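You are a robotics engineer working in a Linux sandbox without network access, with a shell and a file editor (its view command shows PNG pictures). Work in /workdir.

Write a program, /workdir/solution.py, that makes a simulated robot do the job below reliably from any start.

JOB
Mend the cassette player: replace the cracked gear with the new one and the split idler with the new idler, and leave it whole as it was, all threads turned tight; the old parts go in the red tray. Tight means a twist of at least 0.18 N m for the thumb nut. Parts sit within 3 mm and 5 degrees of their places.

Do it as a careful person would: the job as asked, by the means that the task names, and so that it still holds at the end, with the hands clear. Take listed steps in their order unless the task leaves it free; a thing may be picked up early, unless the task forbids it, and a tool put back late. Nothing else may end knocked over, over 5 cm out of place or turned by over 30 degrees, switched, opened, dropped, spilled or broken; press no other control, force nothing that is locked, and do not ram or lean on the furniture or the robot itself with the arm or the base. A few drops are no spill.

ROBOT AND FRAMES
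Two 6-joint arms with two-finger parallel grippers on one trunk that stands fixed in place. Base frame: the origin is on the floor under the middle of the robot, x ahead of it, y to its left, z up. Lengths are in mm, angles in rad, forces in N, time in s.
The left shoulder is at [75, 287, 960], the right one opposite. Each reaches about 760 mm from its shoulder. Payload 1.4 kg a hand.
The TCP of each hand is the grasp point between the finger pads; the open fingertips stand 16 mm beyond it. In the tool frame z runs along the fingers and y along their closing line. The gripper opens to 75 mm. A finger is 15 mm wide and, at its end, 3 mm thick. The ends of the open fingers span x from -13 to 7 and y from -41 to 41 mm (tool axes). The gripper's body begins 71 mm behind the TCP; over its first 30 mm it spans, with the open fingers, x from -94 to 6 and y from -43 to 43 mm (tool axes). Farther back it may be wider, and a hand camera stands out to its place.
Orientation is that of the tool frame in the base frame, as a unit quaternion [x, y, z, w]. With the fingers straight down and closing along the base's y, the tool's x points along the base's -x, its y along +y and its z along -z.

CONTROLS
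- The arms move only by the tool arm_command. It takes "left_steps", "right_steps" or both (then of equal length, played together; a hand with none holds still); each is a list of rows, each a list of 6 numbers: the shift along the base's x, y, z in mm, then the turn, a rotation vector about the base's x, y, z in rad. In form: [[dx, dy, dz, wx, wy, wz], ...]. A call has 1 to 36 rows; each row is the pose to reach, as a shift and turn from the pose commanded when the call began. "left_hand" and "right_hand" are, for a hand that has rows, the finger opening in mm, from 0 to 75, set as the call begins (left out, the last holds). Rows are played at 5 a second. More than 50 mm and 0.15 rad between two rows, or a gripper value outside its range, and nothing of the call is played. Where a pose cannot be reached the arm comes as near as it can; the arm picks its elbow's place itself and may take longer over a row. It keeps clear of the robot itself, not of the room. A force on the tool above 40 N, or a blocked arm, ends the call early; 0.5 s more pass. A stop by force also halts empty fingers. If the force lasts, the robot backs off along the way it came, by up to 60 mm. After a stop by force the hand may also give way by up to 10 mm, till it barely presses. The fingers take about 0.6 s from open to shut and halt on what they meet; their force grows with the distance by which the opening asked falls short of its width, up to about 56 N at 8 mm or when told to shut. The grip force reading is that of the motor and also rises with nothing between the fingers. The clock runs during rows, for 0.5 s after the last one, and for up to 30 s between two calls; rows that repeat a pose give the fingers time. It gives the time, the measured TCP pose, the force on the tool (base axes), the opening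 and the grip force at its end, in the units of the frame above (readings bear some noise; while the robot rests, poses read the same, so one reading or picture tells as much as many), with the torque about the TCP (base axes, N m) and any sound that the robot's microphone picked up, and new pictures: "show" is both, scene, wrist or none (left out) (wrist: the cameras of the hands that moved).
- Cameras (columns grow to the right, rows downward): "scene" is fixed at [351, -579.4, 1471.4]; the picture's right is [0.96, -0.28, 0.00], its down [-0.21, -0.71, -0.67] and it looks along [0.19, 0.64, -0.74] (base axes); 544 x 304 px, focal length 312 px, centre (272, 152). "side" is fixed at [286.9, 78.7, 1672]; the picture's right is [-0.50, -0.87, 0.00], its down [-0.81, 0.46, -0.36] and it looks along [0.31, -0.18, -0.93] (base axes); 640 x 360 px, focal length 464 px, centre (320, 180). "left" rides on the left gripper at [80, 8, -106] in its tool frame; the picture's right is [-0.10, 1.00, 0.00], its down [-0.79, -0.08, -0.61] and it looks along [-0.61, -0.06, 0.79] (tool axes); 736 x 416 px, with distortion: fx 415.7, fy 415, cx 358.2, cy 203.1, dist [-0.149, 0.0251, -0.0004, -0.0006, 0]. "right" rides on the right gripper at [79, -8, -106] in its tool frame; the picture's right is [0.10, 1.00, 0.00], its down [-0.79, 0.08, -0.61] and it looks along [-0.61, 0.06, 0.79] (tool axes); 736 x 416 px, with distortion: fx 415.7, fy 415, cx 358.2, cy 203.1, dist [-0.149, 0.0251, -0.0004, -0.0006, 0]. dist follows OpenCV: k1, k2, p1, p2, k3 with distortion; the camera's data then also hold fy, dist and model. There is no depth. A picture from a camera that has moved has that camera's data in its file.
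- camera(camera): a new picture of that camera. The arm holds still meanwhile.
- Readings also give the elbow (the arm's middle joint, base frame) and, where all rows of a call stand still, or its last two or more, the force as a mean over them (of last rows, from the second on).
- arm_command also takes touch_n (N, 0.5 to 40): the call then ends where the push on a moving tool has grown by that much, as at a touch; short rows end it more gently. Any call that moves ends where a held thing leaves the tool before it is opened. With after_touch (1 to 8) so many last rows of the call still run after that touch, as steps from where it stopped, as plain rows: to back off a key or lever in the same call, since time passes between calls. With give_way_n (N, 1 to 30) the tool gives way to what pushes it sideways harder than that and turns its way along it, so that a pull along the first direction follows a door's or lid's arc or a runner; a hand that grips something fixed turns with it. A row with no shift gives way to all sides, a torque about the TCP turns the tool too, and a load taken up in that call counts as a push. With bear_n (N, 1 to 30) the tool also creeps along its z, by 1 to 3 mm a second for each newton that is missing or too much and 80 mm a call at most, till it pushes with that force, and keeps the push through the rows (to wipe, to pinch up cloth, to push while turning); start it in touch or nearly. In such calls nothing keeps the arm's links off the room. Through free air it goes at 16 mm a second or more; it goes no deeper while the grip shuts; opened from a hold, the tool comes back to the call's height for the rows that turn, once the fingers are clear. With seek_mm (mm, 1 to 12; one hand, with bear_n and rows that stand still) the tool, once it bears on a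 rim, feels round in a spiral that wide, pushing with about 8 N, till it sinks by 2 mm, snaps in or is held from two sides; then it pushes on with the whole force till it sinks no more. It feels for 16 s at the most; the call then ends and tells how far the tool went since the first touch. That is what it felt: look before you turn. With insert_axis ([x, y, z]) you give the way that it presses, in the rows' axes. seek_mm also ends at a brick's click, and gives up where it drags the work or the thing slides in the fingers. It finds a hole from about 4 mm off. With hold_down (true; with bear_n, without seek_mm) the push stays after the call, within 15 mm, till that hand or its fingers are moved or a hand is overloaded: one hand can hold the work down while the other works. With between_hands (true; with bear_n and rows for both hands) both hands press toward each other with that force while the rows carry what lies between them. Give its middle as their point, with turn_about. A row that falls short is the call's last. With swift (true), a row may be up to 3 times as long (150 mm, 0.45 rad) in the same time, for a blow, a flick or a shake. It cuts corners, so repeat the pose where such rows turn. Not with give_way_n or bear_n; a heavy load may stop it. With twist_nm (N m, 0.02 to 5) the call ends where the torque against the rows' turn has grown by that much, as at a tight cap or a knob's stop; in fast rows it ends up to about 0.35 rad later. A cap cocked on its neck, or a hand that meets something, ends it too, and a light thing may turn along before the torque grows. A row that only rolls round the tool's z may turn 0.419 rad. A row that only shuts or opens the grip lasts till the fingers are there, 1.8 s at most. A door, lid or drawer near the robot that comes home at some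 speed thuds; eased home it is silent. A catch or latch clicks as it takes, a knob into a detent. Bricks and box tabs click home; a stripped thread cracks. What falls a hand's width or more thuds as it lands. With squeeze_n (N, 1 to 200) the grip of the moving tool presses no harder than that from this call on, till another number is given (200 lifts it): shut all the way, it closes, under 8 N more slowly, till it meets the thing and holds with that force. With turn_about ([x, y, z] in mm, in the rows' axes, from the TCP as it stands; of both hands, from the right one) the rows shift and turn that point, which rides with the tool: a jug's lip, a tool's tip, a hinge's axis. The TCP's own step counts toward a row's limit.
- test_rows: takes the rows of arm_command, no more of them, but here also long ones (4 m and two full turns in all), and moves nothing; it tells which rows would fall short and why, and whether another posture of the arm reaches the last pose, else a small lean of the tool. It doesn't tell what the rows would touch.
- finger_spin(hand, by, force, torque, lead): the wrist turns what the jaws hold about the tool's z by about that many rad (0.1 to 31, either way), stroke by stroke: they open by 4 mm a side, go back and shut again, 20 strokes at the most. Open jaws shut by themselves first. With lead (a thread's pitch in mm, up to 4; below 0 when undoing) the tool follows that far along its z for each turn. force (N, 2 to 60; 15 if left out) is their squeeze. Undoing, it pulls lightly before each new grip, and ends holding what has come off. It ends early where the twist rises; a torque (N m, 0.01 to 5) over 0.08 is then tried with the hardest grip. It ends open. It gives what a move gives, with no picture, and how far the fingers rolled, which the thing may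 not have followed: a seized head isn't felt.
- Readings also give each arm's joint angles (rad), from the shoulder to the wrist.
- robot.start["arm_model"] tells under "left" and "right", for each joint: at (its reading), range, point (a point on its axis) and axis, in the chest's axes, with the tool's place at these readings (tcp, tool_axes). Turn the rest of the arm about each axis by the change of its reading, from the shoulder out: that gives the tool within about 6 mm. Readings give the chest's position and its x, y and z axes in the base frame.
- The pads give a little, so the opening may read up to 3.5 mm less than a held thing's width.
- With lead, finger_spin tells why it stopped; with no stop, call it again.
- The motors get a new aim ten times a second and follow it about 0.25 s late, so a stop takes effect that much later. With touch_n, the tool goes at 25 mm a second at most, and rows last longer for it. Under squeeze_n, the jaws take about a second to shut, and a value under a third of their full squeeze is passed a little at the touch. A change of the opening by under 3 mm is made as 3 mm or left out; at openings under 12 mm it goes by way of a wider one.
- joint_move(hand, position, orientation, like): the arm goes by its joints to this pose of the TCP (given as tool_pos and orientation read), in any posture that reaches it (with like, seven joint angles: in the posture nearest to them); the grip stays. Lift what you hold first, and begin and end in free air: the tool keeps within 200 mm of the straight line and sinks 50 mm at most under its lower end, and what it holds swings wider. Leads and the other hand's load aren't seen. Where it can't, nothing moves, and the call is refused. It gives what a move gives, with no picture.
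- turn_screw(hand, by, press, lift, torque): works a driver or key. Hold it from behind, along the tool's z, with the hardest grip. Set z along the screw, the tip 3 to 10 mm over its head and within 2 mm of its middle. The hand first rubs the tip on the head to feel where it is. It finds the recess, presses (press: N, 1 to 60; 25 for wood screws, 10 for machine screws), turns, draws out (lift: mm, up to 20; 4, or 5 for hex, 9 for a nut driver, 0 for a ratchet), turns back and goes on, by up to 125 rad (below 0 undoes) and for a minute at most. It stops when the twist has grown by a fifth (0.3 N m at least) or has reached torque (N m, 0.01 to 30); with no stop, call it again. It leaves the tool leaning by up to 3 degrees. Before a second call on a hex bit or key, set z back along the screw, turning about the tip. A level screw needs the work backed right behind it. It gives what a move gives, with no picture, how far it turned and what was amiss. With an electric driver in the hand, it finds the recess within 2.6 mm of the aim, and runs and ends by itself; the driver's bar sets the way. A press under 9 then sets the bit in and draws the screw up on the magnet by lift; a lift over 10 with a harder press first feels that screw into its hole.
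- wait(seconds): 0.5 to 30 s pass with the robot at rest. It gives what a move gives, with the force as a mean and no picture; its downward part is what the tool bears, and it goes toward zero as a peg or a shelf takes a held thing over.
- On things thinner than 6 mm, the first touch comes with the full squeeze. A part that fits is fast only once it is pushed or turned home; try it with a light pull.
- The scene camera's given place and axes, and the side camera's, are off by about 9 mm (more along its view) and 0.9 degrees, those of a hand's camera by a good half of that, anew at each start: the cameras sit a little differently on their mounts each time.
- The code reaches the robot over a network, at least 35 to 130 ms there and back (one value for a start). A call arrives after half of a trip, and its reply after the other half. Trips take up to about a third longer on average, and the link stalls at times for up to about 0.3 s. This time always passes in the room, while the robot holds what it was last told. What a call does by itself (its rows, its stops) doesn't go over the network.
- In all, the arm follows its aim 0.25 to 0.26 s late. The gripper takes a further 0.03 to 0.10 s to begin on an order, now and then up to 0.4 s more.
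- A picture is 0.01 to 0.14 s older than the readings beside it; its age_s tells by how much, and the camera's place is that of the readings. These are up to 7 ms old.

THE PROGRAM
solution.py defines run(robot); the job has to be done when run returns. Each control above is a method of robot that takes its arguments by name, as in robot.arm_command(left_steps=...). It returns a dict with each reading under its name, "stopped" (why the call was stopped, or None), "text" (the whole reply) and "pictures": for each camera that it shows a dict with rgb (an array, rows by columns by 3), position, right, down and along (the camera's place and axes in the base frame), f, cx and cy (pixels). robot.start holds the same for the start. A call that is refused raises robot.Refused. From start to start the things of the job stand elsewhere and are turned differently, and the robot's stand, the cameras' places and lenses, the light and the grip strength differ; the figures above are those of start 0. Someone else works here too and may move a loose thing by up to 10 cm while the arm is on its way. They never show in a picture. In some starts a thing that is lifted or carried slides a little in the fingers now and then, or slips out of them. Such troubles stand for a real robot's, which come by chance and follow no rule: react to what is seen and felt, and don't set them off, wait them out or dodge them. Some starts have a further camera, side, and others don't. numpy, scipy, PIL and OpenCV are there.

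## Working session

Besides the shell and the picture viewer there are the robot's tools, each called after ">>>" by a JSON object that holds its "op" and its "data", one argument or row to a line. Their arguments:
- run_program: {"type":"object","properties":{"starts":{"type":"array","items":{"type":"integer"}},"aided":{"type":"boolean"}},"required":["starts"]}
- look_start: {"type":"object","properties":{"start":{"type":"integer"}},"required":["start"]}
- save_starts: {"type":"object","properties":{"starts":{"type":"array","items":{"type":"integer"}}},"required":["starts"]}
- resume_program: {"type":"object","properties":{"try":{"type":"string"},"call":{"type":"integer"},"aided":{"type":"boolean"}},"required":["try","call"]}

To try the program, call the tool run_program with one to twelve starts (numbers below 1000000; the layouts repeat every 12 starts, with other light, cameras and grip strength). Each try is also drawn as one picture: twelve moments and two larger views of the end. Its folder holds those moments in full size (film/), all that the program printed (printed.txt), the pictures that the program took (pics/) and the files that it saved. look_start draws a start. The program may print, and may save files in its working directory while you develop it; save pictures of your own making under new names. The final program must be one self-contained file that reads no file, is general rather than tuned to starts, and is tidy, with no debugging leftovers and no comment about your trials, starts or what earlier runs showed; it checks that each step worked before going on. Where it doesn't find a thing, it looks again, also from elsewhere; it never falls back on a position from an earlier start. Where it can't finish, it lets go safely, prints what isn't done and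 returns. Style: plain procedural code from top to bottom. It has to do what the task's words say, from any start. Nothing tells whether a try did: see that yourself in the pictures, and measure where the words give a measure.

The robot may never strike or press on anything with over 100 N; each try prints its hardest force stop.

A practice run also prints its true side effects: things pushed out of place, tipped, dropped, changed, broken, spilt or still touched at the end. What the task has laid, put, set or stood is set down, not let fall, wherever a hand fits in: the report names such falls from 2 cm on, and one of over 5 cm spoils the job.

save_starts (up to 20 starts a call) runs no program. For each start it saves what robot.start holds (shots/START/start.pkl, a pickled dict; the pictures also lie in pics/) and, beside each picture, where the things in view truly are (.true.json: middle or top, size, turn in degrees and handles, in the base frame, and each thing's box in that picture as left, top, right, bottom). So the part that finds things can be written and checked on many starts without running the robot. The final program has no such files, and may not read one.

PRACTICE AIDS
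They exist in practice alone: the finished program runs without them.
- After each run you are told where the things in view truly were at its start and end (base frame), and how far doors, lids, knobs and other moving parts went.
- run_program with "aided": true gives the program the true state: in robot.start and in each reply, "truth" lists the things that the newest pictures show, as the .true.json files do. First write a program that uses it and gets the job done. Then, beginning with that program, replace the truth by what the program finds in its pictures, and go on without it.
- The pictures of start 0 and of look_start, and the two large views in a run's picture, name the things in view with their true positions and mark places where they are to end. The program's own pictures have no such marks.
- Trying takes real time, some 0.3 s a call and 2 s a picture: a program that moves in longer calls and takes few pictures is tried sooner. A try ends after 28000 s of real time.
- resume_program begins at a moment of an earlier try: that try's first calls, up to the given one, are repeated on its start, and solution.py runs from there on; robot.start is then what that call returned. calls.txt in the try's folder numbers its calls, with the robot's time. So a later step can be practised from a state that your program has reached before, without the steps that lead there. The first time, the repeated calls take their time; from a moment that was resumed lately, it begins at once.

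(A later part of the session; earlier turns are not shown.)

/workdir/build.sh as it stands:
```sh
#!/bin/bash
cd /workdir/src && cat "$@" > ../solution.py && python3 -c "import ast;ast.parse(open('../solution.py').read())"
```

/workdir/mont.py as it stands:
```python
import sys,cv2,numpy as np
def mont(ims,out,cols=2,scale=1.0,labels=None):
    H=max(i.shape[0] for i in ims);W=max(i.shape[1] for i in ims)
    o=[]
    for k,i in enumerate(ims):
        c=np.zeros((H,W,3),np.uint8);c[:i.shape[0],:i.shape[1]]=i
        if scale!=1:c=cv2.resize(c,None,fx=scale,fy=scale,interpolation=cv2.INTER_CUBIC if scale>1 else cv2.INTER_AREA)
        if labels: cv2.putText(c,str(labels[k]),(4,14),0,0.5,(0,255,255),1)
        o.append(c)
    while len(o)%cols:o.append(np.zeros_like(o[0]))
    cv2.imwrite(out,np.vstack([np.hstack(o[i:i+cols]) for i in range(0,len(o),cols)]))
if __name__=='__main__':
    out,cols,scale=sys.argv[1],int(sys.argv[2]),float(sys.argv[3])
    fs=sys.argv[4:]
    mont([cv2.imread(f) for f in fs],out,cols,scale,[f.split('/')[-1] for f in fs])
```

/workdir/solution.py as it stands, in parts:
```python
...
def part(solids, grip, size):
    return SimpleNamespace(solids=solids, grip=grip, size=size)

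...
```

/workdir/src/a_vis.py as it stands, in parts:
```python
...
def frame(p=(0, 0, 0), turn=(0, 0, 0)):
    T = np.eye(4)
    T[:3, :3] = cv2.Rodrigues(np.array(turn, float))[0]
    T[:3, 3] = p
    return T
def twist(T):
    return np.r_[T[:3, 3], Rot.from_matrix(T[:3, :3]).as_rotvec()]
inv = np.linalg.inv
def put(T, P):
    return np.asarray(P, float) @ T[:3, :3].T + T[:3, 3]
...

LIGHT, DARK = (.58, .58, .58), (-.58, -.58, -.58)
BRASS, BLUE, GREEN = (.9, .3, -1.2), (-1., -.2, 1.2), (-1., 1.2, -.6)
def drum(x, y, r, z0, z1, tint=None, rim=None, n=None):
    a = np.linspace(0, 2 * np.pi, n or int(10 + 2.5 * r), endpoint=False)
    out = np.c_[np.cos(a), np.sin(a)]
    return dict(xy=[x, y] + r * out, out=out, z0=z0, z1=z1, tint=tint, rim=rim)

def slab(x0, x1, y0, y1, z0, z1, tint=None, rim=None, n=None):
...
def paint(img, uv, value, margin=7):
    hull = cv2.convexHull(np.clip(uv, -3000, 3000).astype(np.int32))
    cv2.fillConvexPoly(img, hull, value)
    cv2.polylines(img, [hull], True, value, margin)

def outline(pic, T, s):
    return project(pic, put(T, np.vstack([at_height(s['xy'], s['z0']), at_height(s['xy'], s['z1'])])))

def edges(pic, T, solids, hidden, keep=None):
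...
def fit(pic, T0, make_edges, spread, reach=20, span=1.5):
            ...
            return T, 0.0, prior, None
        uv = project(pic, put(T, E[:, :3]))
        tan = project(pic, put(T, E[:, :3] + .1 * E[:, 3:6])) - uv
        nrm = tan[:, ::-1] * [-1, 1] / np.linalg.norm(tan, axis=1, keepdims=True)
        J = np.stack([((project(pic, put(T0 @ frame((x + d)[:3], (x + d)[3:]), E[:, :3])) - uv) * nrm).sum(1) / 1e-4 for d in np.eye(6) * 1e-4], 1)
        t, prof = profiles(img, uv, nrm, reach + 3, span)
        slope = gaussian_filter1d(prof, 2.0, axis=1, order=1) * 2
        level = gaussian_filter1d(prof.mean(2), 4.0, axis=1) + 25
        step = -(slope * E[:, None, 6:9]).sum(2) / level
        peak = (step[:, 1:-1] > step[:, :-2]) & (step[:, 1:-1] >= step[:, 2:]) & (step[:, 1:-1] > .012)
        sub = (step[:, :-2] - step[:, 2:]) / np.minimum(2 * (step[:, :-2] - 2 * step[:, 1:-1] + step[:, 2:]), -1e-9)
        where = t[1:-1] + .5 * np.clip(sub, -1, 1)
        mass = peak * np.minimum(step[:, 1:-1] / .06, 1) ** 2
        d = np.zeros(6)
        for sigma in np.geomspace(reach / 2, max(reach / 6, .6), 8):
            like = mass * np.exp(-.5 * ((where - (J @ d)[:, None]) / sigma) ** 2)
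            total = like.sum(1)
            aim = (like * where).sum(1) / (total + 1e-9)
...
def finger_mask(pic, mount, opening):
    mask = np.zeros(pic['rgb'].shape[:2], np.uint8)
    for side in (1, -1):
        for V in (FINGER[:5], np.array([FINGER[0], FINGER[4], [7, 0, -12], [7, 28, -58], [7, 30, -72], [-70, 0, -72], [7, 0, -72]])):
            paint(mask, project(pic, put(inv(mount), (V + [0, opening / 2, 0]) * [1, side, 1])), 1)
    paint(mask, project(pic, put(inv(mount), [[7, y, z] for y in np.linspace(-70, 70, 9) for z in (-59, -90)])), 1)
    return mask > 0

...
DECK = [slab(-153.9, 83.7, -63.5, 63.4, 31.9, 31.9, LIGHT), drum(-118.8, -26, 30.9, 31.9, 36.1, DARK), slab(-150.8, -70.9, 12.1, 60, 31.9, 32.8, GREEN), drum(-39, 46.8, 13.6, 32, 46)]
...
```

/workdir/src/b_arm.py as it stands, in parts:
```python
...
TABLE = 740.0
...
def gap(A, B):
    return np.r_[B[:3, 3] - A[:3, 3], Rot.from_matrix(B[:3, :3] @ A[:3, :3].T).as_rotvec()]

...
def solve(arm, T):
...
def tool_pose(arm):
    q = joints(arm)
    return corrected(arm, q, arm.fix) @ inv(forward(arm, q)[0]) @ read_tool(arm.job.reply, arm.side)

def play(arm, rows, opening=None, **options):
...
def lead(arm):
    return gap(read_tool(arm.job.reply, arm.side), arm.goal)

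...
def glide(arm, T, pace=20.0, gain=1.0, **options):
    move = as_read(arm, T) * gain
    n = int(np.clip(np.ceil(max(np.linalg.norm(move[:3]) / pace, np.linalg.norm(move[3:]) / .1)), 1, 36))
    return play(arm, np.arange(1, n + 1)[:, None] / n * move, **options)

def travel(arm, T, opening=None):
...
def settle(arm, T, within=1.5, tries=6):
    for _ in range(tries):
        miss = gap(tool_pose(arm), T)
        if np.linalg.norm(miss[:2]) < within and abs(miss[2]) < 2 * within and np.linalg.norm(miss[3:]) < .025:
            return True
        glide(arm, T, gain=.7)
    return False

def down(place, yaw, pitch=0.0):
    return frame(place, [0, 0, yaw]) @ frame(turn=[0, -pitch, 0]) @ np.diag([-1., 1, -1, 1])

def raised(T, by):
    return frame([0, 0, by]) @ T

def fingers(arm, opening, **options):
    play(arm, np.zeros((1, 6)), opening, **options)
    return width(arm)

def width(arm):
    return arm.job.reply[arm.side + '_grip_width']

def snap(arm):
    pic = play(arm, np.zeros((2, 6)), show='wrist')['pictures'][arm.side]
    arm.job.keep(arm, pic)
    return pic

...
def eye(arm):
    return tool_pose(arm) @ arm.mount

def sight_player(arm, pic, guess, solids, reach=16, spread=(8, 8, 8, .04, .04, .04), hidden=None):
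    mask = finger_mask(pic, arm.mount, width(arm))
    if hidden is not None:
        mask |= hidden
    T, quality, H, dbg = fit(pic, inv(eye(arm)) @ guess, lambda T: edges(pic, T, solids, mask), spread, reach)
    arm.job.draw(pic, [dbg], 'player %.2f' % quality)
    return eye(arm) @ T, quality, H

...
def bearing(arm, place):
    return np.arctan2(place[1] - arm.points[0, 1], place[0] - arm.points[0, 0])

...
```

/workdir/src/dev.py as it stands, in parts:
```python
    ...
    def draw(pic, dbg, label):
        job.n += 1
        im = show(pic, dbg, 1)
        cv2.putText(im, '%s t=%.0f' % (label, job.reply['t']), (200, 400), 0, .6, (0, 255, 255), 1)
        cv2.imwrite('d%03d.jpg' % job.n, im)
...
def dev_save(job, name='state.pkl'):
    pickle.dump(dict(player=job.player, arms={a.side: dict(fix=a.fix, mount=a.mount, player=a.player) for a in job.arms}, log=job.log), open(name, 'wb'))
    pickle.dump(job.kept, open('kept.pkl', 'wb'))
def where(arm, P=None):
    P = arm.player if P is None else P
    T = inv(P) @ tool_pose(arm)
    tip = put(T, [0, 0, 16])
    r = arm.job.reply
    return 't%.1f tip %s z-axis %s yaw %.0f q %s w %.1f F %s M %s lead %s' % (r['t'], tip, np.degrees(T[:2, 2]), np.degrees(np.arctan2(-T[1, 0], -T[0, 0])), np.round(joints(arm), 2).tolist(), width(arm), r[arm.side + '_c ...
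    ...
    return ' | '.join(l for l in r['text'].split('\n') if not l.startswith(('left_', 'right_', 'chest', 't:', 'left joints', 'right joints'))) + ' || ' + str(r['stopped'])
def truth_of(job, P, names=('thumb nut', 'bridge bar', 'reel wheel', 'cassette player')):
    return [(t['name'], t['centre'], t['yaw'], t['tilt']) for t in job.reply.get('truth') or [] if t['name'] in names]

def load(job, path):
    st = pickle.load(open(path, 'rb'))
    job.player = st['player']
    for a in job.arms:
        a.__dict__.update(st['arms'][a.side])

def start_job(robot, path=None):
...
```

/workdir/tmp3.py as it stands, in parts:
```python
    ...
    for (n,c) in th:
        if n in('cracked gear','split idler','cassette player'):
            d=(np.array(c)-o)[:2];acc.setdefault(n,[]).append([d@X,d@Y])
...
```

View /workdir/v/a.png

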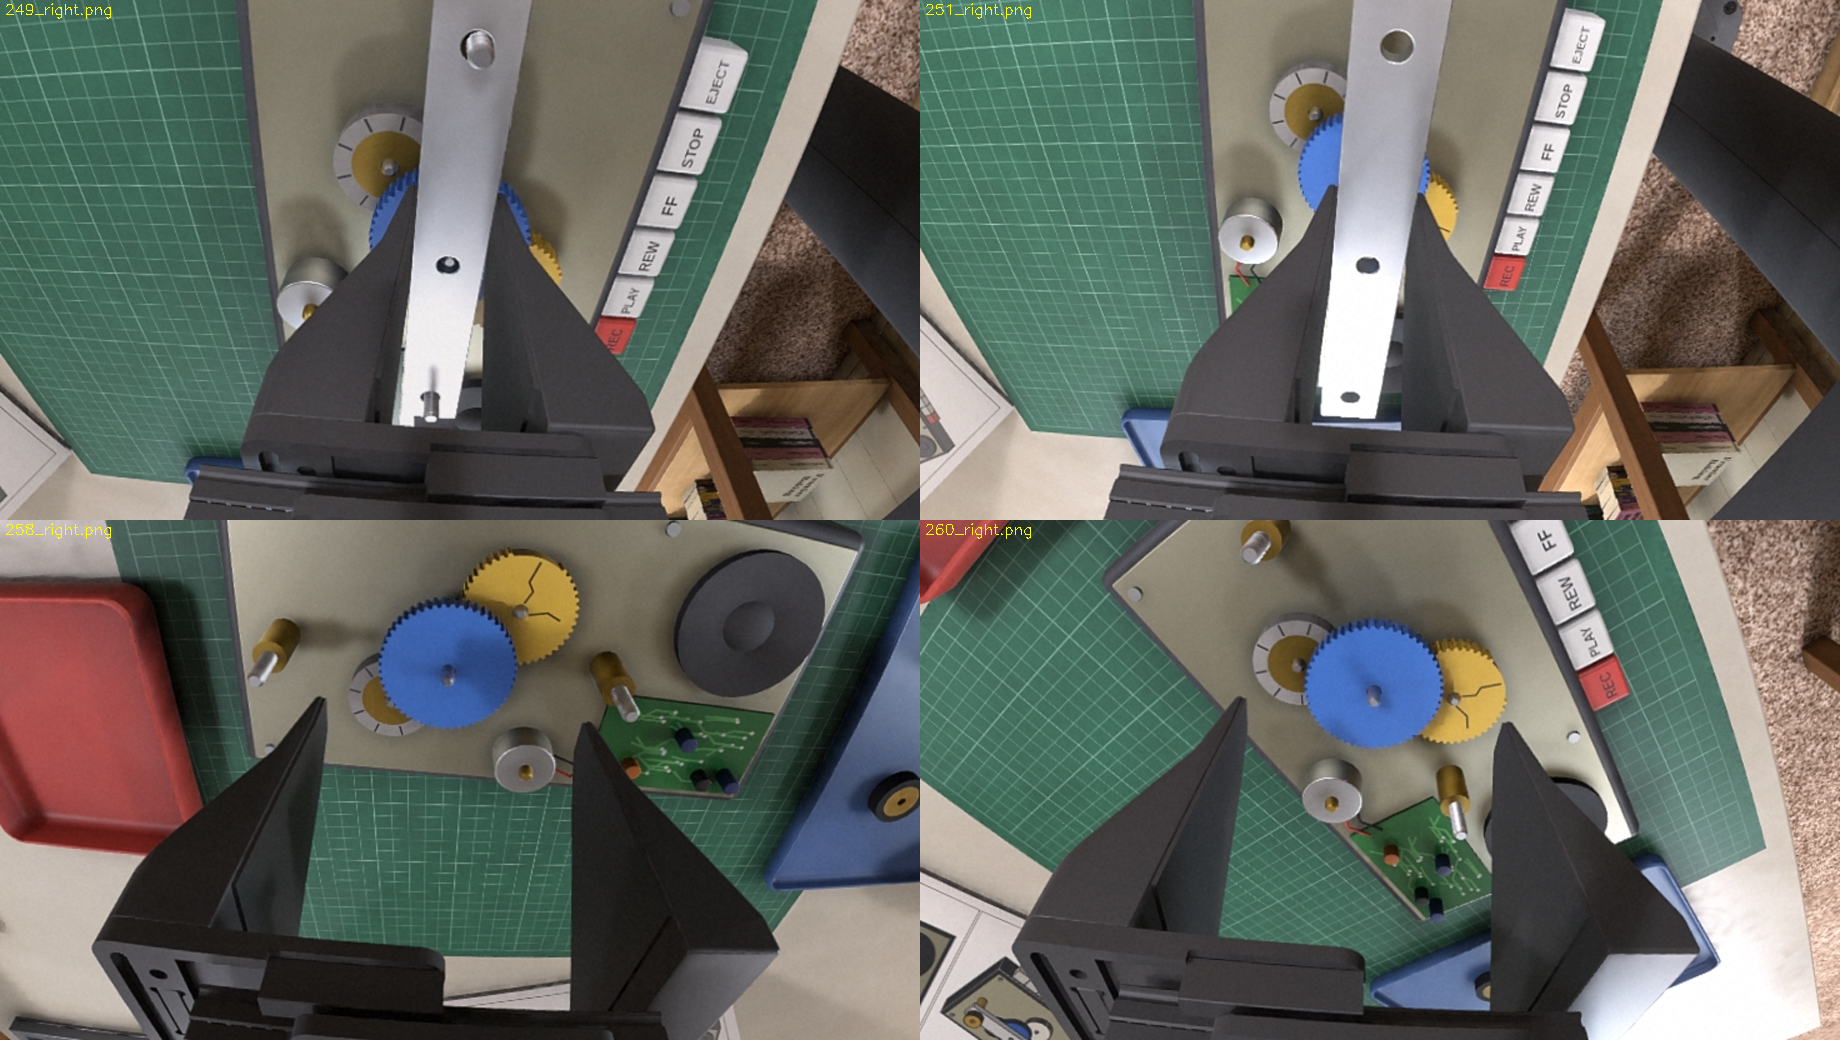

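```bash
cd /workdir && python3 - <<'E'
s=open('src/a_vis.py').read()
s=s.replace("""        step = -(slope * E[:, None, 6:9]).sum(2) / level
""","""        step = np.where(E[:, None, 6:9].any(2), -(slope * E[:, None, 6:9]).sum(2), np.linalg.norm(slope, axis=2)) / level
""")
s=s.replace("LIGHT, DARK =","ANY = (0, 0, 0)\nLIGHT, DARK =")
open('src/a_vis.py','w').write(s)
E
cat > src/c_task.py <<'E'

def new_part(name, solids, size, grip, seat, pin, along=0.0):
    return SimpleNamespace(name=name, solids=solids, size=size, grip=grip, seat=frame(seat), pin=pin, along=along, place=None, fitted=False)

def hole(x, r, z):
    return drum(x, 0, r, z + .02, z + .02, DARK, n=16)

def make_parts():
    nut = [drum(0, 0, 12.6, 0, 14, BRASS), hole(0, 3.05, 14)]
    return SimpleNamespace(
        nuts=[new_part('thumb nut', nut, 25, 6, (x, 0, 61), 71) for x in (65, -65)],
        bar=new_part('bridge bar', [slab(-78, 78, -11, 11, 0, 8, ANY)] + [drum(x, 0, r, 8.02, 8.02, ANY) for x, r in ((-65, 3.7), (0, 3.1), (65, 3.7))], 22, 1.5, (0, 0, 53), 71, 12),
        reel=new_part('reel wheel', [drum(0, 0, 25, 11, 18.4, BLUE)], 50, 11, (0, 0, 33), 59),
        old_gear=new_part('cracked gear', [drum(0, 0, 20.8, 0, 9, BRASS)], 42, 1, (-24.1, -22, 33), 44),
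        old_idler=new_part('split idler', [drum(0, 0, 17.5, 0, 9, ANY), drum(0, 0, 11.6, 9.01, 9.01, BRASS)], 35, 1, (20.5, 20.3, 33), 44),
        gear=new_part('new gear', [drum(0, 0, 20.8, 0, 9, ANY, LIGHT), hole(0, 2.3, 9)], 42, 1, (-24.1, -22, 33), 44),
        idler=new_part('new idler', [drum(0, 0, 17.5, 0, 9, DARK), drum(0, 0, 11.6, 9.01, 9.01, BRASS), hole(0, 2.3, 9.01)], 35, 1, (20.5, 20.3, 33), 44))

def moved(solids, T):
    return [dict(s, xy=s['xy'] @ T[:2, :2].T + T[:2, 3], out=s['out'] @ T[:2, :2].T, z0=s['z0'] + T[2, 3], z1=s['z1'] + T[2, 3]) for s in solids]

def heading(T):
    return np.arctan2(T[1, 0], T[0, 0])

def player_solids(job):
    return DECK + [s for p in job.parts if p.fitted for s in moved(p.solids, p.seat)]

def look(arm, part=None):
    pic = snap(arm)
    hidden = np.zeros(pic['rgb'].shape[:2], np.uint8)
    if part:
        for s in part.solids:
            paint(hidden, outline(pic, inv(arm.mount) @ arm.held, s), 1, 15)
    T, quality, _ = sight_player(arm, pic, arm.player, player_solids(arm.job), 12, (4, 4, 3, .01, .01, .02), hidden > 0)
    if quality > .4:
        arm.player = T
    return pic, quality

def sight_part(arm, pic, part, guess, spread, reach=12):
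    mask = finger_mask(pic, arm.mount, width(arm))
    T, quality, H, dbg = fit(pic, inv(eye(arm)) @ guess, lambda T: edges(pic, T, part.solids, mask), spread, reach)
    arm.job.draw(pic, [dbg], '%s %.2f' % (part.name, quality))
    return eye(arm) @ T, quality

RESTING = (4, 4, .2, .003, .003, .05)
CLEAR = TABLE + 118

def high(T):
    return raised(T, max(CLEAR - T[2, 3], 15))

def strain(arm, T):
    cost = 0
    for pose in (T, high(T)):
        q, miss = solve(arm, pose)
        cost += miss + 30 * max(0, .75 - q[2]) + 30 * max(0, abs(q[5]) - 1.8) + 30 * max(0, abs(q[3]) - 1.4) + .15 * q[5] ** 2
    return cost

def crowding(T, opening, obstacles):
    hand = put(T, [[0, opening / 2 + 1, 16], [0, -opening / 2 - 1, 16], [-8, opening / 2 + 2, -4], [-8, -opening / 2 - 2, -4], [85, 0, -85]])
    room = np.linalg.norm(hand[:, None, :2] - obstacles[:, :2], axis=2) - obstacles[:, 2] - np.array([5, 5, 10, 10, 25])[:, None]
    room = np.maximum(room, hand[:, None, 2] - obstacles[:, 3])
    return max(0, 12 - room.min()) ** 2 / 10

def obstacles(arm):
    pins = np.array([[0, 0, 2, 59], [65, 0, 6, 71], [-65, 0, 6, 71], [-39, 46.8, 13.6, 50]])
    P = put(arm.player, pins[:, [0, 1, 3]])
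    return np.c_[P[:, :2], pins[:, 2], P[:, 2]]

def choose_grip(arm, part, place):
    tip = put(place, [part.along, 0, part.grip])
    yaws = heading(place) + np.array([0, np.pi]) if part.along else bearing(arm, tip) + np.arange(-1.8, 1.81, .15)
    around = obstacles(arm)
    options = [(down(tip + [0, 0, 5.4 * np.sin(pitch)], yaw, pitch) @ frame([0, 0, -16]), pitch) for yaw in yaws for pitch in (0, .12, .24, .36)]
    return min(options, key=lambda o: strain(arm, o[0]) + 8 * o[1] + crowding(o[0], part.size + 14, around))[0]

def choose_pose(arm, part, place):
    spins = (0, np.pi) if part.along else np.arange(0, 2 * np.pi, .15)
    around = obstacles(arm)
    return min((place @ frame(turn=[0, 0, a]) for a in spins), key=lambda P: strain(arm, P @ inv(arm.held)) + crowding(P @ inv(arm.held), part.size + 10, around))

def rise(arm, pace=12):
    glide(arm, high(tool_pose(arm)), pace)

def take_off(arm, part):
    hold = inv(arm.player) @ choose_grip(arm, part, arm.player @ part.seat)
    travel(arm, high(arm.player @ hold), part.size + 14)
    glide(arm, raised(arm.player @ hold, 30), 15)
    look(arm)
    settle(arm, raised(arm.player @ hold, 14), 2)
    settle(arm, arm.player @ hold, 1.3)
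    fingers(arm, 0, squeeze_n=20)
    pic, q = look(arm)
    T, quality = sight_part(arm, pic, part, arm.player @ part.seat, RESTING)
    print('take', part.name, round(q, 2), round(quality, 2), twist(inv(arm.player @ part.seat) @ T)[:3], where(arm))
    arm.held = inv(tool_pose(arm)) @ T
    part.fitted = False
    glide(arm, raised(tool_pose(arm), part.pin - part.seat[2, 3] + 12), 4)
    rise(arm)
    check_held(arm, part, snap(arm))

def check_held(arm, part, pic):
    T, quality = sight_part(arm, pic, part, tool_pose(arm) @ arm.held, (2, 2, 1, .03, .03, .03))
    new = inv(tool_pose(arm)) @ T
    print('   held', round(quality, 2), gap(arm.held, new) * [1, 1, 1, 57, 57, 57], new[:3, 3])
    arm.held = new

def lay(arm, part, place):
    T = choose_pose(arm, part, place) @ inv(arm.held)
    travel(arm, high(T))
    glide(arm, raised(T, 12), 15)
    settle(arm, raised(T, 8), 2.5)
    glide(arm, raised(T, -6), 3)
    part.place = tool_pose(arm) @ arm.held
    print('lay', part.name, gap(place, part.place)[:3], lead(arm)[:3])
    fingers(arm, part.size + 12)
    rise(arm)

def fit_on(arm, part, bias=(0, 0)):
    seat = inv(arm.player) @ choose_pose(arm, part, arm.player @ part.seat)
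    def aim(z):
        return arm.player @ frame([*bias, z - seat[2, 3]]) @ seat @ inv(arm.held)
    def offset():
        return (inv(arm.player) @ tool_pose(arm) @ arm.held)[:3, 3] - [*seat[:2, 3], part.pin]
    travel(arm, high(aim(part.pin)))
    glide(arm, aim(part.pin + 10), 12)
    look(arm, part)
    settle(arm, aim(part.pin + 4), 1.0)
    look(arm, part)
    settle(arm, aim(part.pin + 3), .7)
    print('fit', part.name, bias, 'hover', offset(), lead(arm)[:3])
    for k in range(4):
        play(arm, np.array([[0, 0, -2, 0, 0, 0], [0, 0, -4, 0, 0, 0.]]))
        look(arm, part)
        print('      ', offset(), lead(arm)[:3], [t['centre'] for t in arm.job.reply['truth'] if t['name'] == part.name])
E
cat > src/x1.py <<'E'

def run(robot):
    job = start_job(robot, '/workdir/runs/012_start10/state.pkl')
    L, R = job.arms
    R.goal = raised(R.goal, 4)
    P = make_parts()
    job.parts = [P.reel, P.old_gear, P.old_idler]
    for p in job.parts: p.fitted = True
    try:
        take_off(R, P.reel)
        lay(R, P.reel, job.player @ frame([230, -65, 0]))
        take_off(R, P.old_idler)
        lay(R, P.old_idler, job.player @ frame([200, 40, 4]))
        take_off(R, P.old_gear)
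        for bias in ((0, 0), (0, 0), (1, 0), (0, 1), (-1.5, 0), (0, -1.5), (2.5, 0), (0, 2.5)):
            fit_on(R, P.old_gear, bias)
            glide(R, raised(tool_pose(R), 20), 4); rise(R)
            check_held(R, P.old_gear, snap(R))
    finally:
        dev_save(job)
E
./build.sh a_vis.py b_arm.py c_task.py dev.py x1.py; tail -1 runs/012_start10/calls.txt
```

```text
215 469.1 s arm_command
```

>>> {"op": "resume_program", "data": {
  "try": "012_start10",
  "call": 215,
  "aided": true
}}

```text
start 10: the program ran to its end; ended at 704 s after 216 calls; force stops 0; side effects: deck old gear is still touched; picture: runs/013_start10/film.png
truly, at the start (base frame, mm): cassette player middle [461.0, -96.0, 776.0], turned -94.0 degrees; gear middle [457.0, 150.0, 748.0], turned -88.0 degrees; idler middle [558.0, 154.0, 748.0], turned -137.0 degrees; reel wheel middle [468.0, -131.0, 782.0], turned -94.0 degrees; bridge bar middle [468.0, -131.0, 797.0], turned -94.0 degrees; thumb nut middle [472.0, -66.0, 808.0], turned -94.0 degrees; thumb nut middle [463.0, -196.0, 808.0], turned -94.0 degrees; cracked gear middle [447.0, -106.0, 777.0], turned -94.0 degrees; split idler middle [487.0, -153.0, 777.0], turned -94.0 degrees; deck scrap top [526.0, -333.0, 744.0], turned -93.0 degrees; blue tray middle [521.0, 173.0, 746.0], turned -88.0 degrees; red tray middle [526.0, -333.0, 752.0], turned -93.0 degrees
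truly, at the end (base frame, mm): cassette player middle [461.0, -96.0, 776.0], turned -94.0 degrees; gear middle [457.0, 150.0, 748.0], turned -88.0 degrees; idler middle [558.0, 154.0, 748.0], turned -137.0 degrees; reel wheel middle [386.0, -354.0, 749.0], turned -127.0 degrees; bridge bar middle [380.0, -131.0, 770.0], turned -94.0 degrees; thumb nut middle [382.0, -296.0, 747.0], turned -132.0 degrees; thumb nut middle [388.0, -256.0, 747.0], turned -121.0 degrees; cracked gear middle [448.0, -105.0, 842.0], turned -93.0 degrees; split idler middle [493.0, -333.0, 748.0], turned -94.0 degrees; deck scrap top [527.0, -330.0, 744.0], turned -94.0 degrees; red tray middle [527.0, -330.0, 752.0], turned -94.0 degrees; blue tray middle [521.0, 173.0, 746.0], turned -88.0 degrees; orange t-shirt middle [641.0, 433.0, 781.0], its own corners (two of the hem, then the upper outer ends) [[640.0, 422.0, 783.0], [648.0, 426.0, 745.0], [660.0, 493.0, 745.0], [698.0, 390.0, 745.0]], the middle of its top edge [702.0, 438.0, 746.0], 17% lying open; leaflet middle [889.0, -71.0, 873.0], turned -73.0 degrees; teal tray middle [650.0, 440.0, 746.0], turned -90.0 degrees
, 780.0]]
       [  0.4   0.  -10.1] [ 0.6  1.  -0.1] [[447.0, -106.0, 778.0]]
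   held 0.76 [ 0.2 -0.  -0.3 -0.1  0.3 -0. ] [ 1.5 -0.2 14.4]
fit cracked gear (1, 0) hover [1.3 0.5 2.5] [-1.2  2.1  2. ]
       [0.7 0.1 1. ] [-1.1  1.7 -0.5] [[448.0, -106.0, 788.0]]
       [ 0.6 -0.7 -4.4] [-0.4  1.4  0.7] [[447.0, -106.0, 783.0]]
       [ 0.2 -0.3 -7.6] [-0.8  1.2 -0.1] [[447.0, -106.0, 780.0]]
       [ 0.3 -0.4 -9.7] [-0.8  1.6 -1.7] [[447.0, -106.0, 778.0]]
   held 0.76 [ 0.1 -0.  -0.1  0.   0.2 -0. ] [ 1.6 -0.2 14.2]
fit cracked gear (0, 1) hover [-0.5  0.7  3. ] [-0.8  0.7  0.6]
       [-0.3  0.9  2.7] [-0.6  0.1 -3. ] [[448.0, -105.0, 790.0]]
       [-0.3  0.8  2.7] [-0.8  0.5 -6.8] [[448.0, -105.0, 790.0]]
       [-0.3  0.8  2.6] [ -0.7   0.2 -10.6] [[448.0, -105.0, 790.0]]
       [-0.3  0.9  2.6] [ -0.7   0.3 -14.4] [[448.0, -105.0, 790.0]]
   held 0.76 [ 0.1  0.  -0.1 -0.   0.5 -0. ] [ 1.7 -0.2 14.1]
fit cracked gear (-1.5, 0) hover [-1.8  0.3  3.2] [-2.8 -0.6  0.8]
       [-2.  -0.1  3.3] [-3.  -0.4 -2.8] [[447.0, -102.0, 790.0]]
       [-1.7  0.1  3.5] [-2.9 -0.7 -6.5] [[447.0, -102.0, 790.0]]
       [-1.7  0.1  3.5] [ -3.1  -0.4 -10.3] [[447.0, -102.0, 790.0]]
       [-1.6  0.2  3.6] [ -2.9  -0.9 -13.9] [[447.0, -102.0, 790.0]]
   held 0.75 [ 0.1 -0.  -0.1  0.   0.2 -0. ] [ 1.8 -0.2 14. ]
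fit cracked gear (0, -1.5) hover [-0.4 -1.   3.9] [-0.1 -0.8 -0.7]
       [ 0.1 -0.7  3.7] [-0.8 -0.4 -4.3] [[446.0, -104.0, 790.0]]
       [ 0.1 -0.7  3.7] [-1.1 -0.  -8.1] [[446.0, -104.0, 790.0]]
       [ 0.2 -0.6  3.7] [ -0.7  -0.2 -11.6] [[446.0, -104.0, 790.0]]
       [ 0.3 -0.6  3.8] [ -0.7  -0.3 -15.3] [[446.0, -104.0, 789.0]]
   held 0.75 [ 0.   0.   0.1 -0.2  0.3 -0. ] [ 1.8 -0.2 14.1]
fit cracked gear (2.5, 0) hover [3.  0.1 2.3] [ 0.2 -1.   3.4]
       [2.3 0.3 1.9] [-0.2 -1.5 -0.2] [[447.0, -106.0, 788.0]]
       [ 1.7 -0.1 -1.4] [-0.3 -1.1 -1.1] [[447.0, -106.0, 785.0]]
       [ 1.4 -0.  -4. ] [-0.5 -1.1 -2.7] [[447.0, -106.0, 783.0]]
       [ 1. -0. -9.] [-0.3 -1.7 -1.9] [[447.0, -106.0, 778.0]]
   held 0.76 [-0.   0.  -0.1 -0.1 -0.1  0. ] [ 1.8 -0.2 14. ]
fit cracked gear (0, 2.5) hover [-0.3  2.3  3. ] [-0.8  0.9  0.8]
       [-0.4  2.9  3.2] [-1.1  0.5 -3.1] [[450.0, -104.0, 790.0]]
       [-0.4  2.9  3.2] [-1.5 -0.  -7. ] [[450.0, -104.0, 790.0]]
       [-0.5  3.   3.2] [ -1.6  -0.  -10.7] [[450.0, -104.0, 790.0]]
       [-0.6  3.   3.2] [ -1.4   0.4 -14.4] [[450.0, -104.0, 790.0]]
   held 0.76 [ 0.1 -0.  -0.1  0.2  0.2 -0. ] [ 1.9 -0.2 13.9]
```

```bash
cd /workdir && head -50 runs/013_start10/printed.txt | cut -c1-200
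```

```text
take reel wheel 0.71 0.69 [0.3 0.1 0.1] t478.4 tip [ 0.1  0.4 44.1] z-axis [ 0.3 -0.4] yaw 121 q [0.37, 0.98, 1.09, 1.07, 1.5, -0.04] w 48.4 F [2.1, 0.2, 2.0] M [-0.05, -0.02, -0.02] lead [-0.6  0.7 -
   held 0.72 [ 0.4  0.2 -0.7 -0.9  0.2 -0. ] [ 0.7  0.1 26.3]
lay reel wheel [0.  0.2 2.4] [-1.7  0.6 -7.8]
take split idler 0.67 0.82 [ 0.1 -0.1  0. ] t504.9 tip [20.6 20.3 34.3] z-axis [ 0.3 -0.2] yaw 92 q [0.27, 1.02, 1.05, 1.06, 1.5, 0.37] w 34.1 F [-2.3, -0.7, 0.5] M [0.0, 0.0, 0.01] lead [-0.5  0.3  1
   held 0.84 [ 0.1 -0.1 -0.2  0.4 -0.   0. ] [ 0.2  0.  17.1]
lay split idler [1.4 0.2 2.1] [-1.3  1.7 -9.4]
take cracked gear 0.68 0.64 [-0.  -0.7  0.1] t529.8 tip [-24.5 -22.6  33.6] z-axis [ 0.4 -0.2] yaw 169 q [0.51, 0.91, 1.27, 0.97, 1.5, -0.72] w 40.6 F [0.4, 0.2, 0.4] M [-0.01, 0.02, -0.01] lead [-1.3
   held 0.73 [ 0.6 -0.1 -1.3 -0.5 -0.6 -0. ] [ 1.  -0.1 15.2]
fit cracked gear (0, 0) hover [ 0.  -0.5  2.1] [-1.5  2.   2.5]
       [-0.8 -0.5  1. ] [-1.5  1.3 -0.5] [[447.0, -105.0, 789.0]]
       [-0.2 -0.7 -2.5] [-1.1  1.9 -1.2] [[447.0, -106.0, 785.0]]
       [-0.3 -0.4 -6.5] [-1.5  2.  -1.2] [[447.0, -106.0, 782.0]]
       [ -0.1  -0.5 -10.4] [-1.6  2.1 -1. ] [[447.0, -106.0, 778.0]]
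   held 0.75 [ 0.3 -0.  -0.4 -0.1  0.7 -0. ] [ 1.3 -0.1 14.7]
fit cracked gear (0, 0) hover [-0.1 -0.2  2.2] [1.  0.1 4.1]
       [0.1 0.7 1.6] [ 0.6 -0.2  0.6] [[448.0, -106.0, 789.0]]
       [ 0.7 -0.6 -1.1] [ 1.7  0.5 -0.8] [[447.0, -106.0, 786.0]]
       [ 0.4 -0.1 -7.3] [0.8 0.9 1.3] [[447.0, -106.0, 780.0]]
       [  0.4   0.  -10.1] [ 0.6  1.  -0.1] [[447.0, -106.0, 778.0]]
   held 0.76 [ 0.2 -0.  -0.3 -0.1  0.3 -0. ] [ 1.5 -0.2 14.4]
fit cracked gear (1, 0) hover [1.3 0.5 2.5] [-1.2  2.1  2. ]
       [0.7 0.1 1. ] [-1.1  1.7 -0.5] [[448.0, -106.0, 788.0]]
       [ 0.6 -0.7 -4.4] [-0.4  1.4  0.7] [[447.0, -106.0, 783.0]]
       [ 0.2 -0.3 -7.6] [-0.8  1.2 -0.1] [[447.0, -106.0, 780.0]]
       [ 0.3 -0.4 -9.7] [-0.8  1.6 -1.7] [[447.0, -106.0, 778.0]]
   held 0.76 [ 0.1 -0.  -0.1  0.   0.2 -0. ] [ 1.6 -0.2 14.2]
fit cracked gear (0, 1) hover [-0.5  0.7  3. ] [-0.8  0.7  0.6]
       [-0.3  0.9  2.7] [-0.6  0.1 -3. ] [[448.0, -105.0, 790.0]]
       [-0.3  0.8  2.7] [-0.8  0.5 -6.8] [[448.0, -105.0, 790.0]]
       [-0.3  0.8  2.6] [ -0.7   0.2 -10.6] [[448.0, -105.0, 790.0]]
       [-0.3  0.9  2.6] [ -0.7   0.3 -14.4] [[448.0, -105.0, 790.0]]
   held 0.76 [ 0.1  0.  -0.1 -0.   0.5 -0. ] [ 1.7 -0.2 14.1]
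fit cracked gear (-1.5, 0) hover [-1.8  0.3  3.2] [-2.8 -0.6  0.8]
       [-2.  -0.1  3.3] [-3.  -0.4 -2.8] [[447.0, -102.0, 790.0]]
       [-1.7  0.1  3.5] [-2.9 -0.7 -6.5] [[447.0, -102.0, 790.0]]
       [-1.7  0.1  3.5] [ -3.1  -0.4 -10.3] [[447.0, -102.0, 790.0]]
       [-1.6  0.2  3.6] [ -2.9  -0.9 -13.9] [[447.0, -102.0, 790.0]]
   held 0.75 [ 0.1 -0.  -0.1  0.   0.2 -0. ] [ 1.8 -0.2 14. ]
fit cracked gear (0, -1.5) hover [-0.4 -1.   3.9] [-0.1 -0.8 -0.7]
       [ 0.1 -0.7  3.7] [-0.8 -0.4 -4.3] [[446.0, -104.0, 790.0]]
       [ 0.1 -0.7  3.7] [-1.1 -0.  -8.1] [[446.0, -104.0, 790.0]]
       [ 0.2 -0.6  3.7] [ -0.7  -0.2 -11.6] [[446.0, -104.0, 790.0]]
       [ 0.3 -0.6  3.8] [ -0.7  -0.3 -15.3] [[446.0, -104.0, 789.0]]
   held 0.75 [ 0.   0.   0.1 -0.2  0.3 -0. ] [ 1.8 -0.2 14.1]
fit cracked gear (2.5, 0) hover [3.  0.1 2.3] [ 0.2 -1.   3.4]
       [2.3 0.3 1.9] [-0.2 -1.5 -0.2] [[447.0, -106.0, 788.0]]
       [ 1.7 -0.1 -1.4] [-0.3 -1.1 -1.1] [[447.0, -106.0, 785.0]]
       [ 1.4 -0.  -4. ] [-0.5 -1.1 -2.7] [[447.0, -106.0, 783.0]]
       [ 1. -0. -9.] [-0.3 -1.7 -1.9] [[447.0, -106.0, 778.0]]
   held 0.76 [-0.   0.  -0.1 -0.1 -0.1  0. ] [ 1.8 -0.2 14. ]
```

View /workdir/runs/013_start10/film.png

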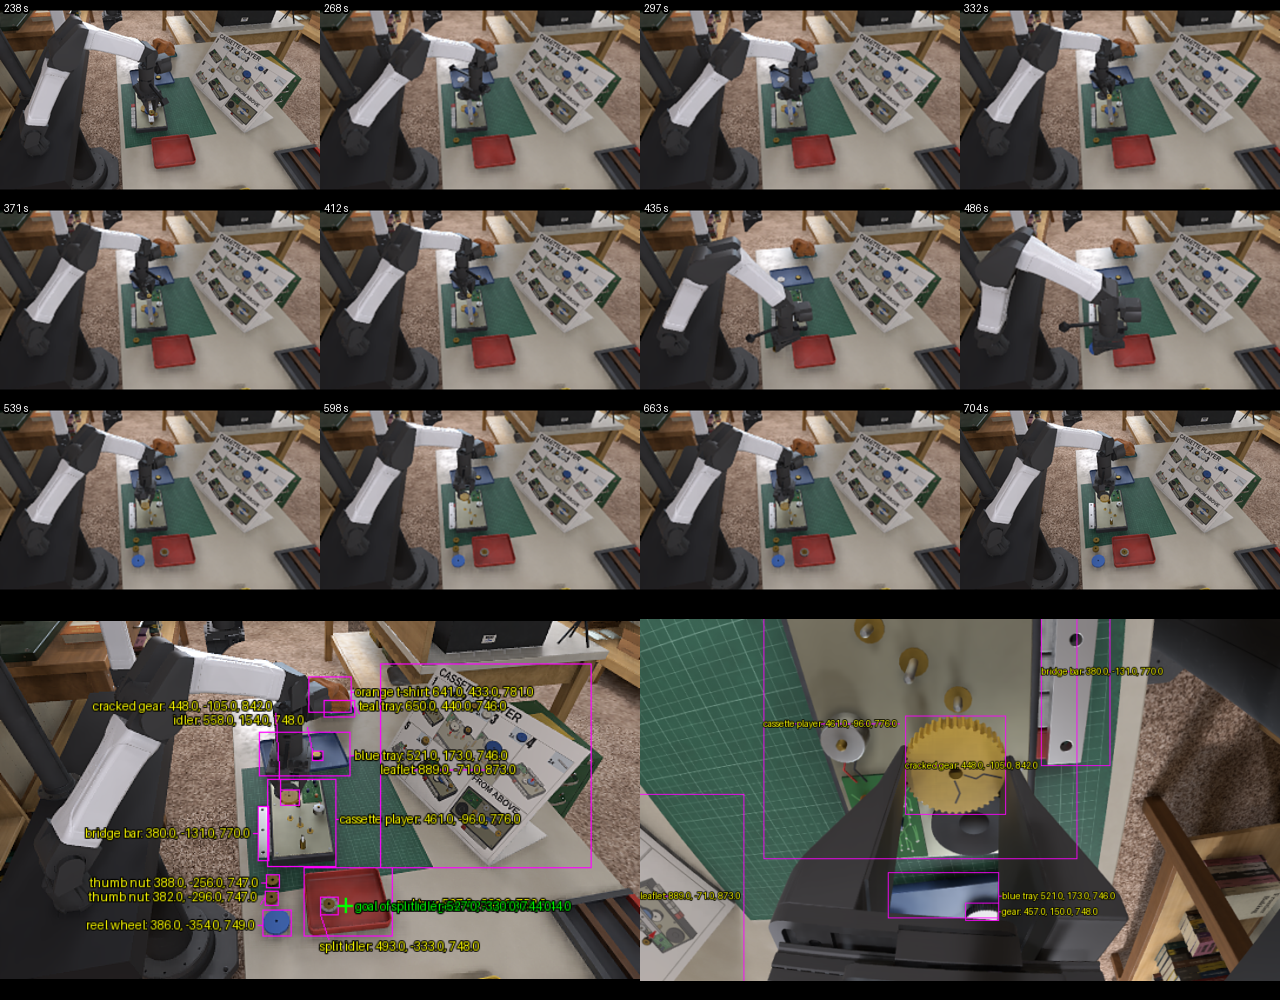

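```bash
cd /workdir && python3 - <<'E'
import pickle,numpy as np,cv2
from mont import mont
K=pickle.load(open('runs/013_start10/kept.pkl','rb'))
last=None
for i,k in enumerate(K):
    b=[(t['centre'],t['tilt']) for t in k['truth'] if t['name']=='bridge bar']
    if b!=last: print(i,k['t'],b)
    last=b
mont([K[i]['pic']['rgb'][:,:,::-1] for i in (0,2,3,6,8,9)],'v/a.png',2,1.2,[K[i]['t'] for i in (0,2,3,6,8,9)])
E
```

```text
0 472.6 [([380.0, -131.0, 770.0], 0)]
```

View /workdir/v/a.png

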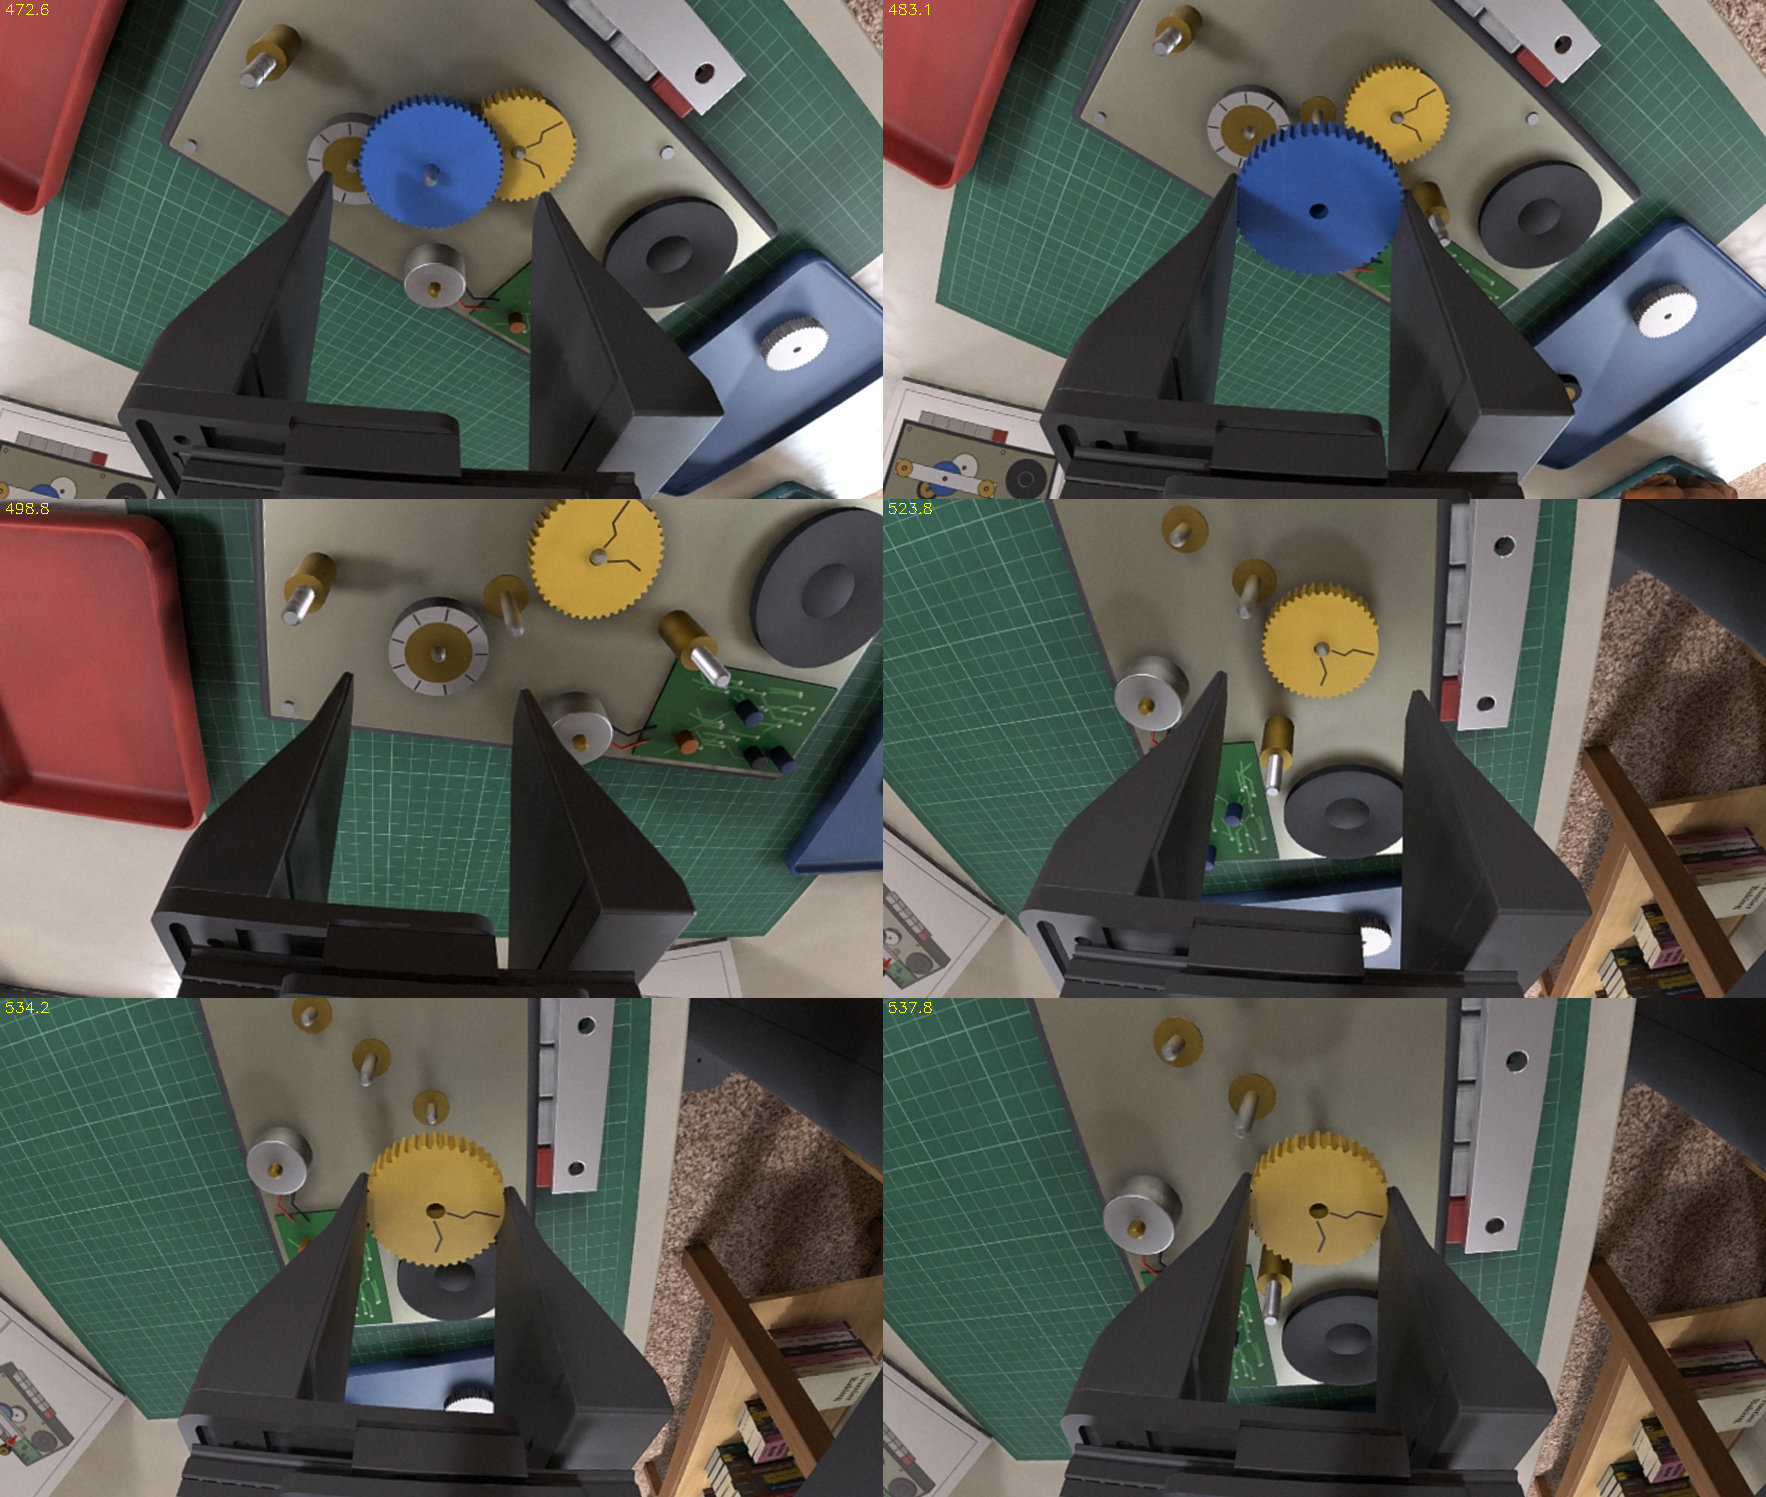

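```bash
cd /workdir && ls runs/013_start10/pics | head -8; ls runs/013_start10/film runs/012_start10/film; sed -n 205,220p runs/013_start10/calls.txt; sed -n 205,220p runs/012_start10/calls.txt; python3 - <<'E'
import pickle
for r in ('012','013'):
  K=pickle.load(open(f'runs/{r}_start10/kept.pkl','rb'))
  for i,k in list(enumerate(K))[:6]:
    print(r,i,k['t'],[(t['name'],t['centre'],t['yaw']) for t in k['truth'] if t['name'] in('bridge bar','red tray')])
E
```

```text
262_right.json
262_right.png
265_right.json
265_right.png
271_right.json
271_right.png
274_right.json
274_right.png
runs/012_start10/film:
00_224s.png
01_236s.png
02_268s.png
03_282s.png
04_298s.png
05_314s.png
06_352s.png
07_372s.png
08_392s.png
09_413s.png
10_460s.png
11_469s.png

runs/013_start10/film:
00_238s.png
01_268s.png
02_297s.png
03_332s.png
04_371s.png
05_412s.png
06_435s.png
07_486s.png
08_539s.png
09_598s.png
10_663s.png
11_704s.png
205 449.4 s arm_command
206 452.2 s arm_command
207 453.1 s arm_command
208 455.9 s arm_command
209 459.1 s arm_command
210 460.2 s arm_command
211 462.4 s arm_command
212 464.9 s arm_command
213 465.9 s arm_command
214 467.9 s arm_command
215 468.8 s arm_command
216 470.4 s arm_command
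217 471.6 s arm_command
218 472.6 s arm_command
219 473.4 s arm_command
220 474.1 s arm_command
205 449.9 s arm_command
206 452.7 s arm_command
207 453.6 s arm_command
208 456.4 s arm_command
209 459.6 s arm_command
210 460.5 s arm_command
211 462.7 s arm_command
212 465.2 s arm_command
213 466.2 s arm_command
214 468.2 s arm_command
215 469.1 s arm_command
012 0 443.5 [('bridge bar', [467.0, -131.0, 797.0], -94.0), ('red tray', [526.0, -333.0, 752.0], -93.0)]
012 1 449.9 [('bridge bar', [468.0, -131.0, 798.0], -94.0), ('red tray', [526.0, -333.0, 752.0], -93.0)]
012 2 453.6 [('bridge bar', [466.0, -132.0, 843.0], -94.0), ('red tray', [526.0, -333.0, 752.0], -93.0)]
012 3 466.2 [('bridge bar', [456.0, -430.0, 744.0], -176.0), ('red tray', [526.0, -333.0, 752.0], -93.0)]
012 4 469.1 [('bridge bar', [456.0, -430.0, 744.0], -176.0), ('red tray', [526.0, -333.0, 752.0], -93.0)]
013 0 472.6 [('bridge bar', [380.0, -131.0, 770.0], -94.0), ('red tray', [527.0, -330.0, 752.0], -94.0)]
013 1 478.4 [('bridge bar', [380.0, -131.0, 770.0], -94.0), ('red tray', [527.0, -330.0, 752.0], -94.0)]
013 2 483.1 [('bridge bar', [380.0, -131.0, 770.0], -94.0), ('red tray', [527.0, -330.0, 752.0], -94.0)]
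013 3 498.8 [('bridge bar', [380.0, -131.0, 770.0], -94.0), ('red tray', [527.0, -330.0, 752.0], -94.0)]
013 4 504.9 [('bridge bar', [380.0, -131.0, 770.0], -94.0), ('red tray', [527.0, -330.0, 752.0], -94.0)]
013 5 509.2 [('bridge bar', [380.0, -131.0, 770.0], -94.0), ('red tray', [527.0, -330.0, 752.0], -94.0)]
```

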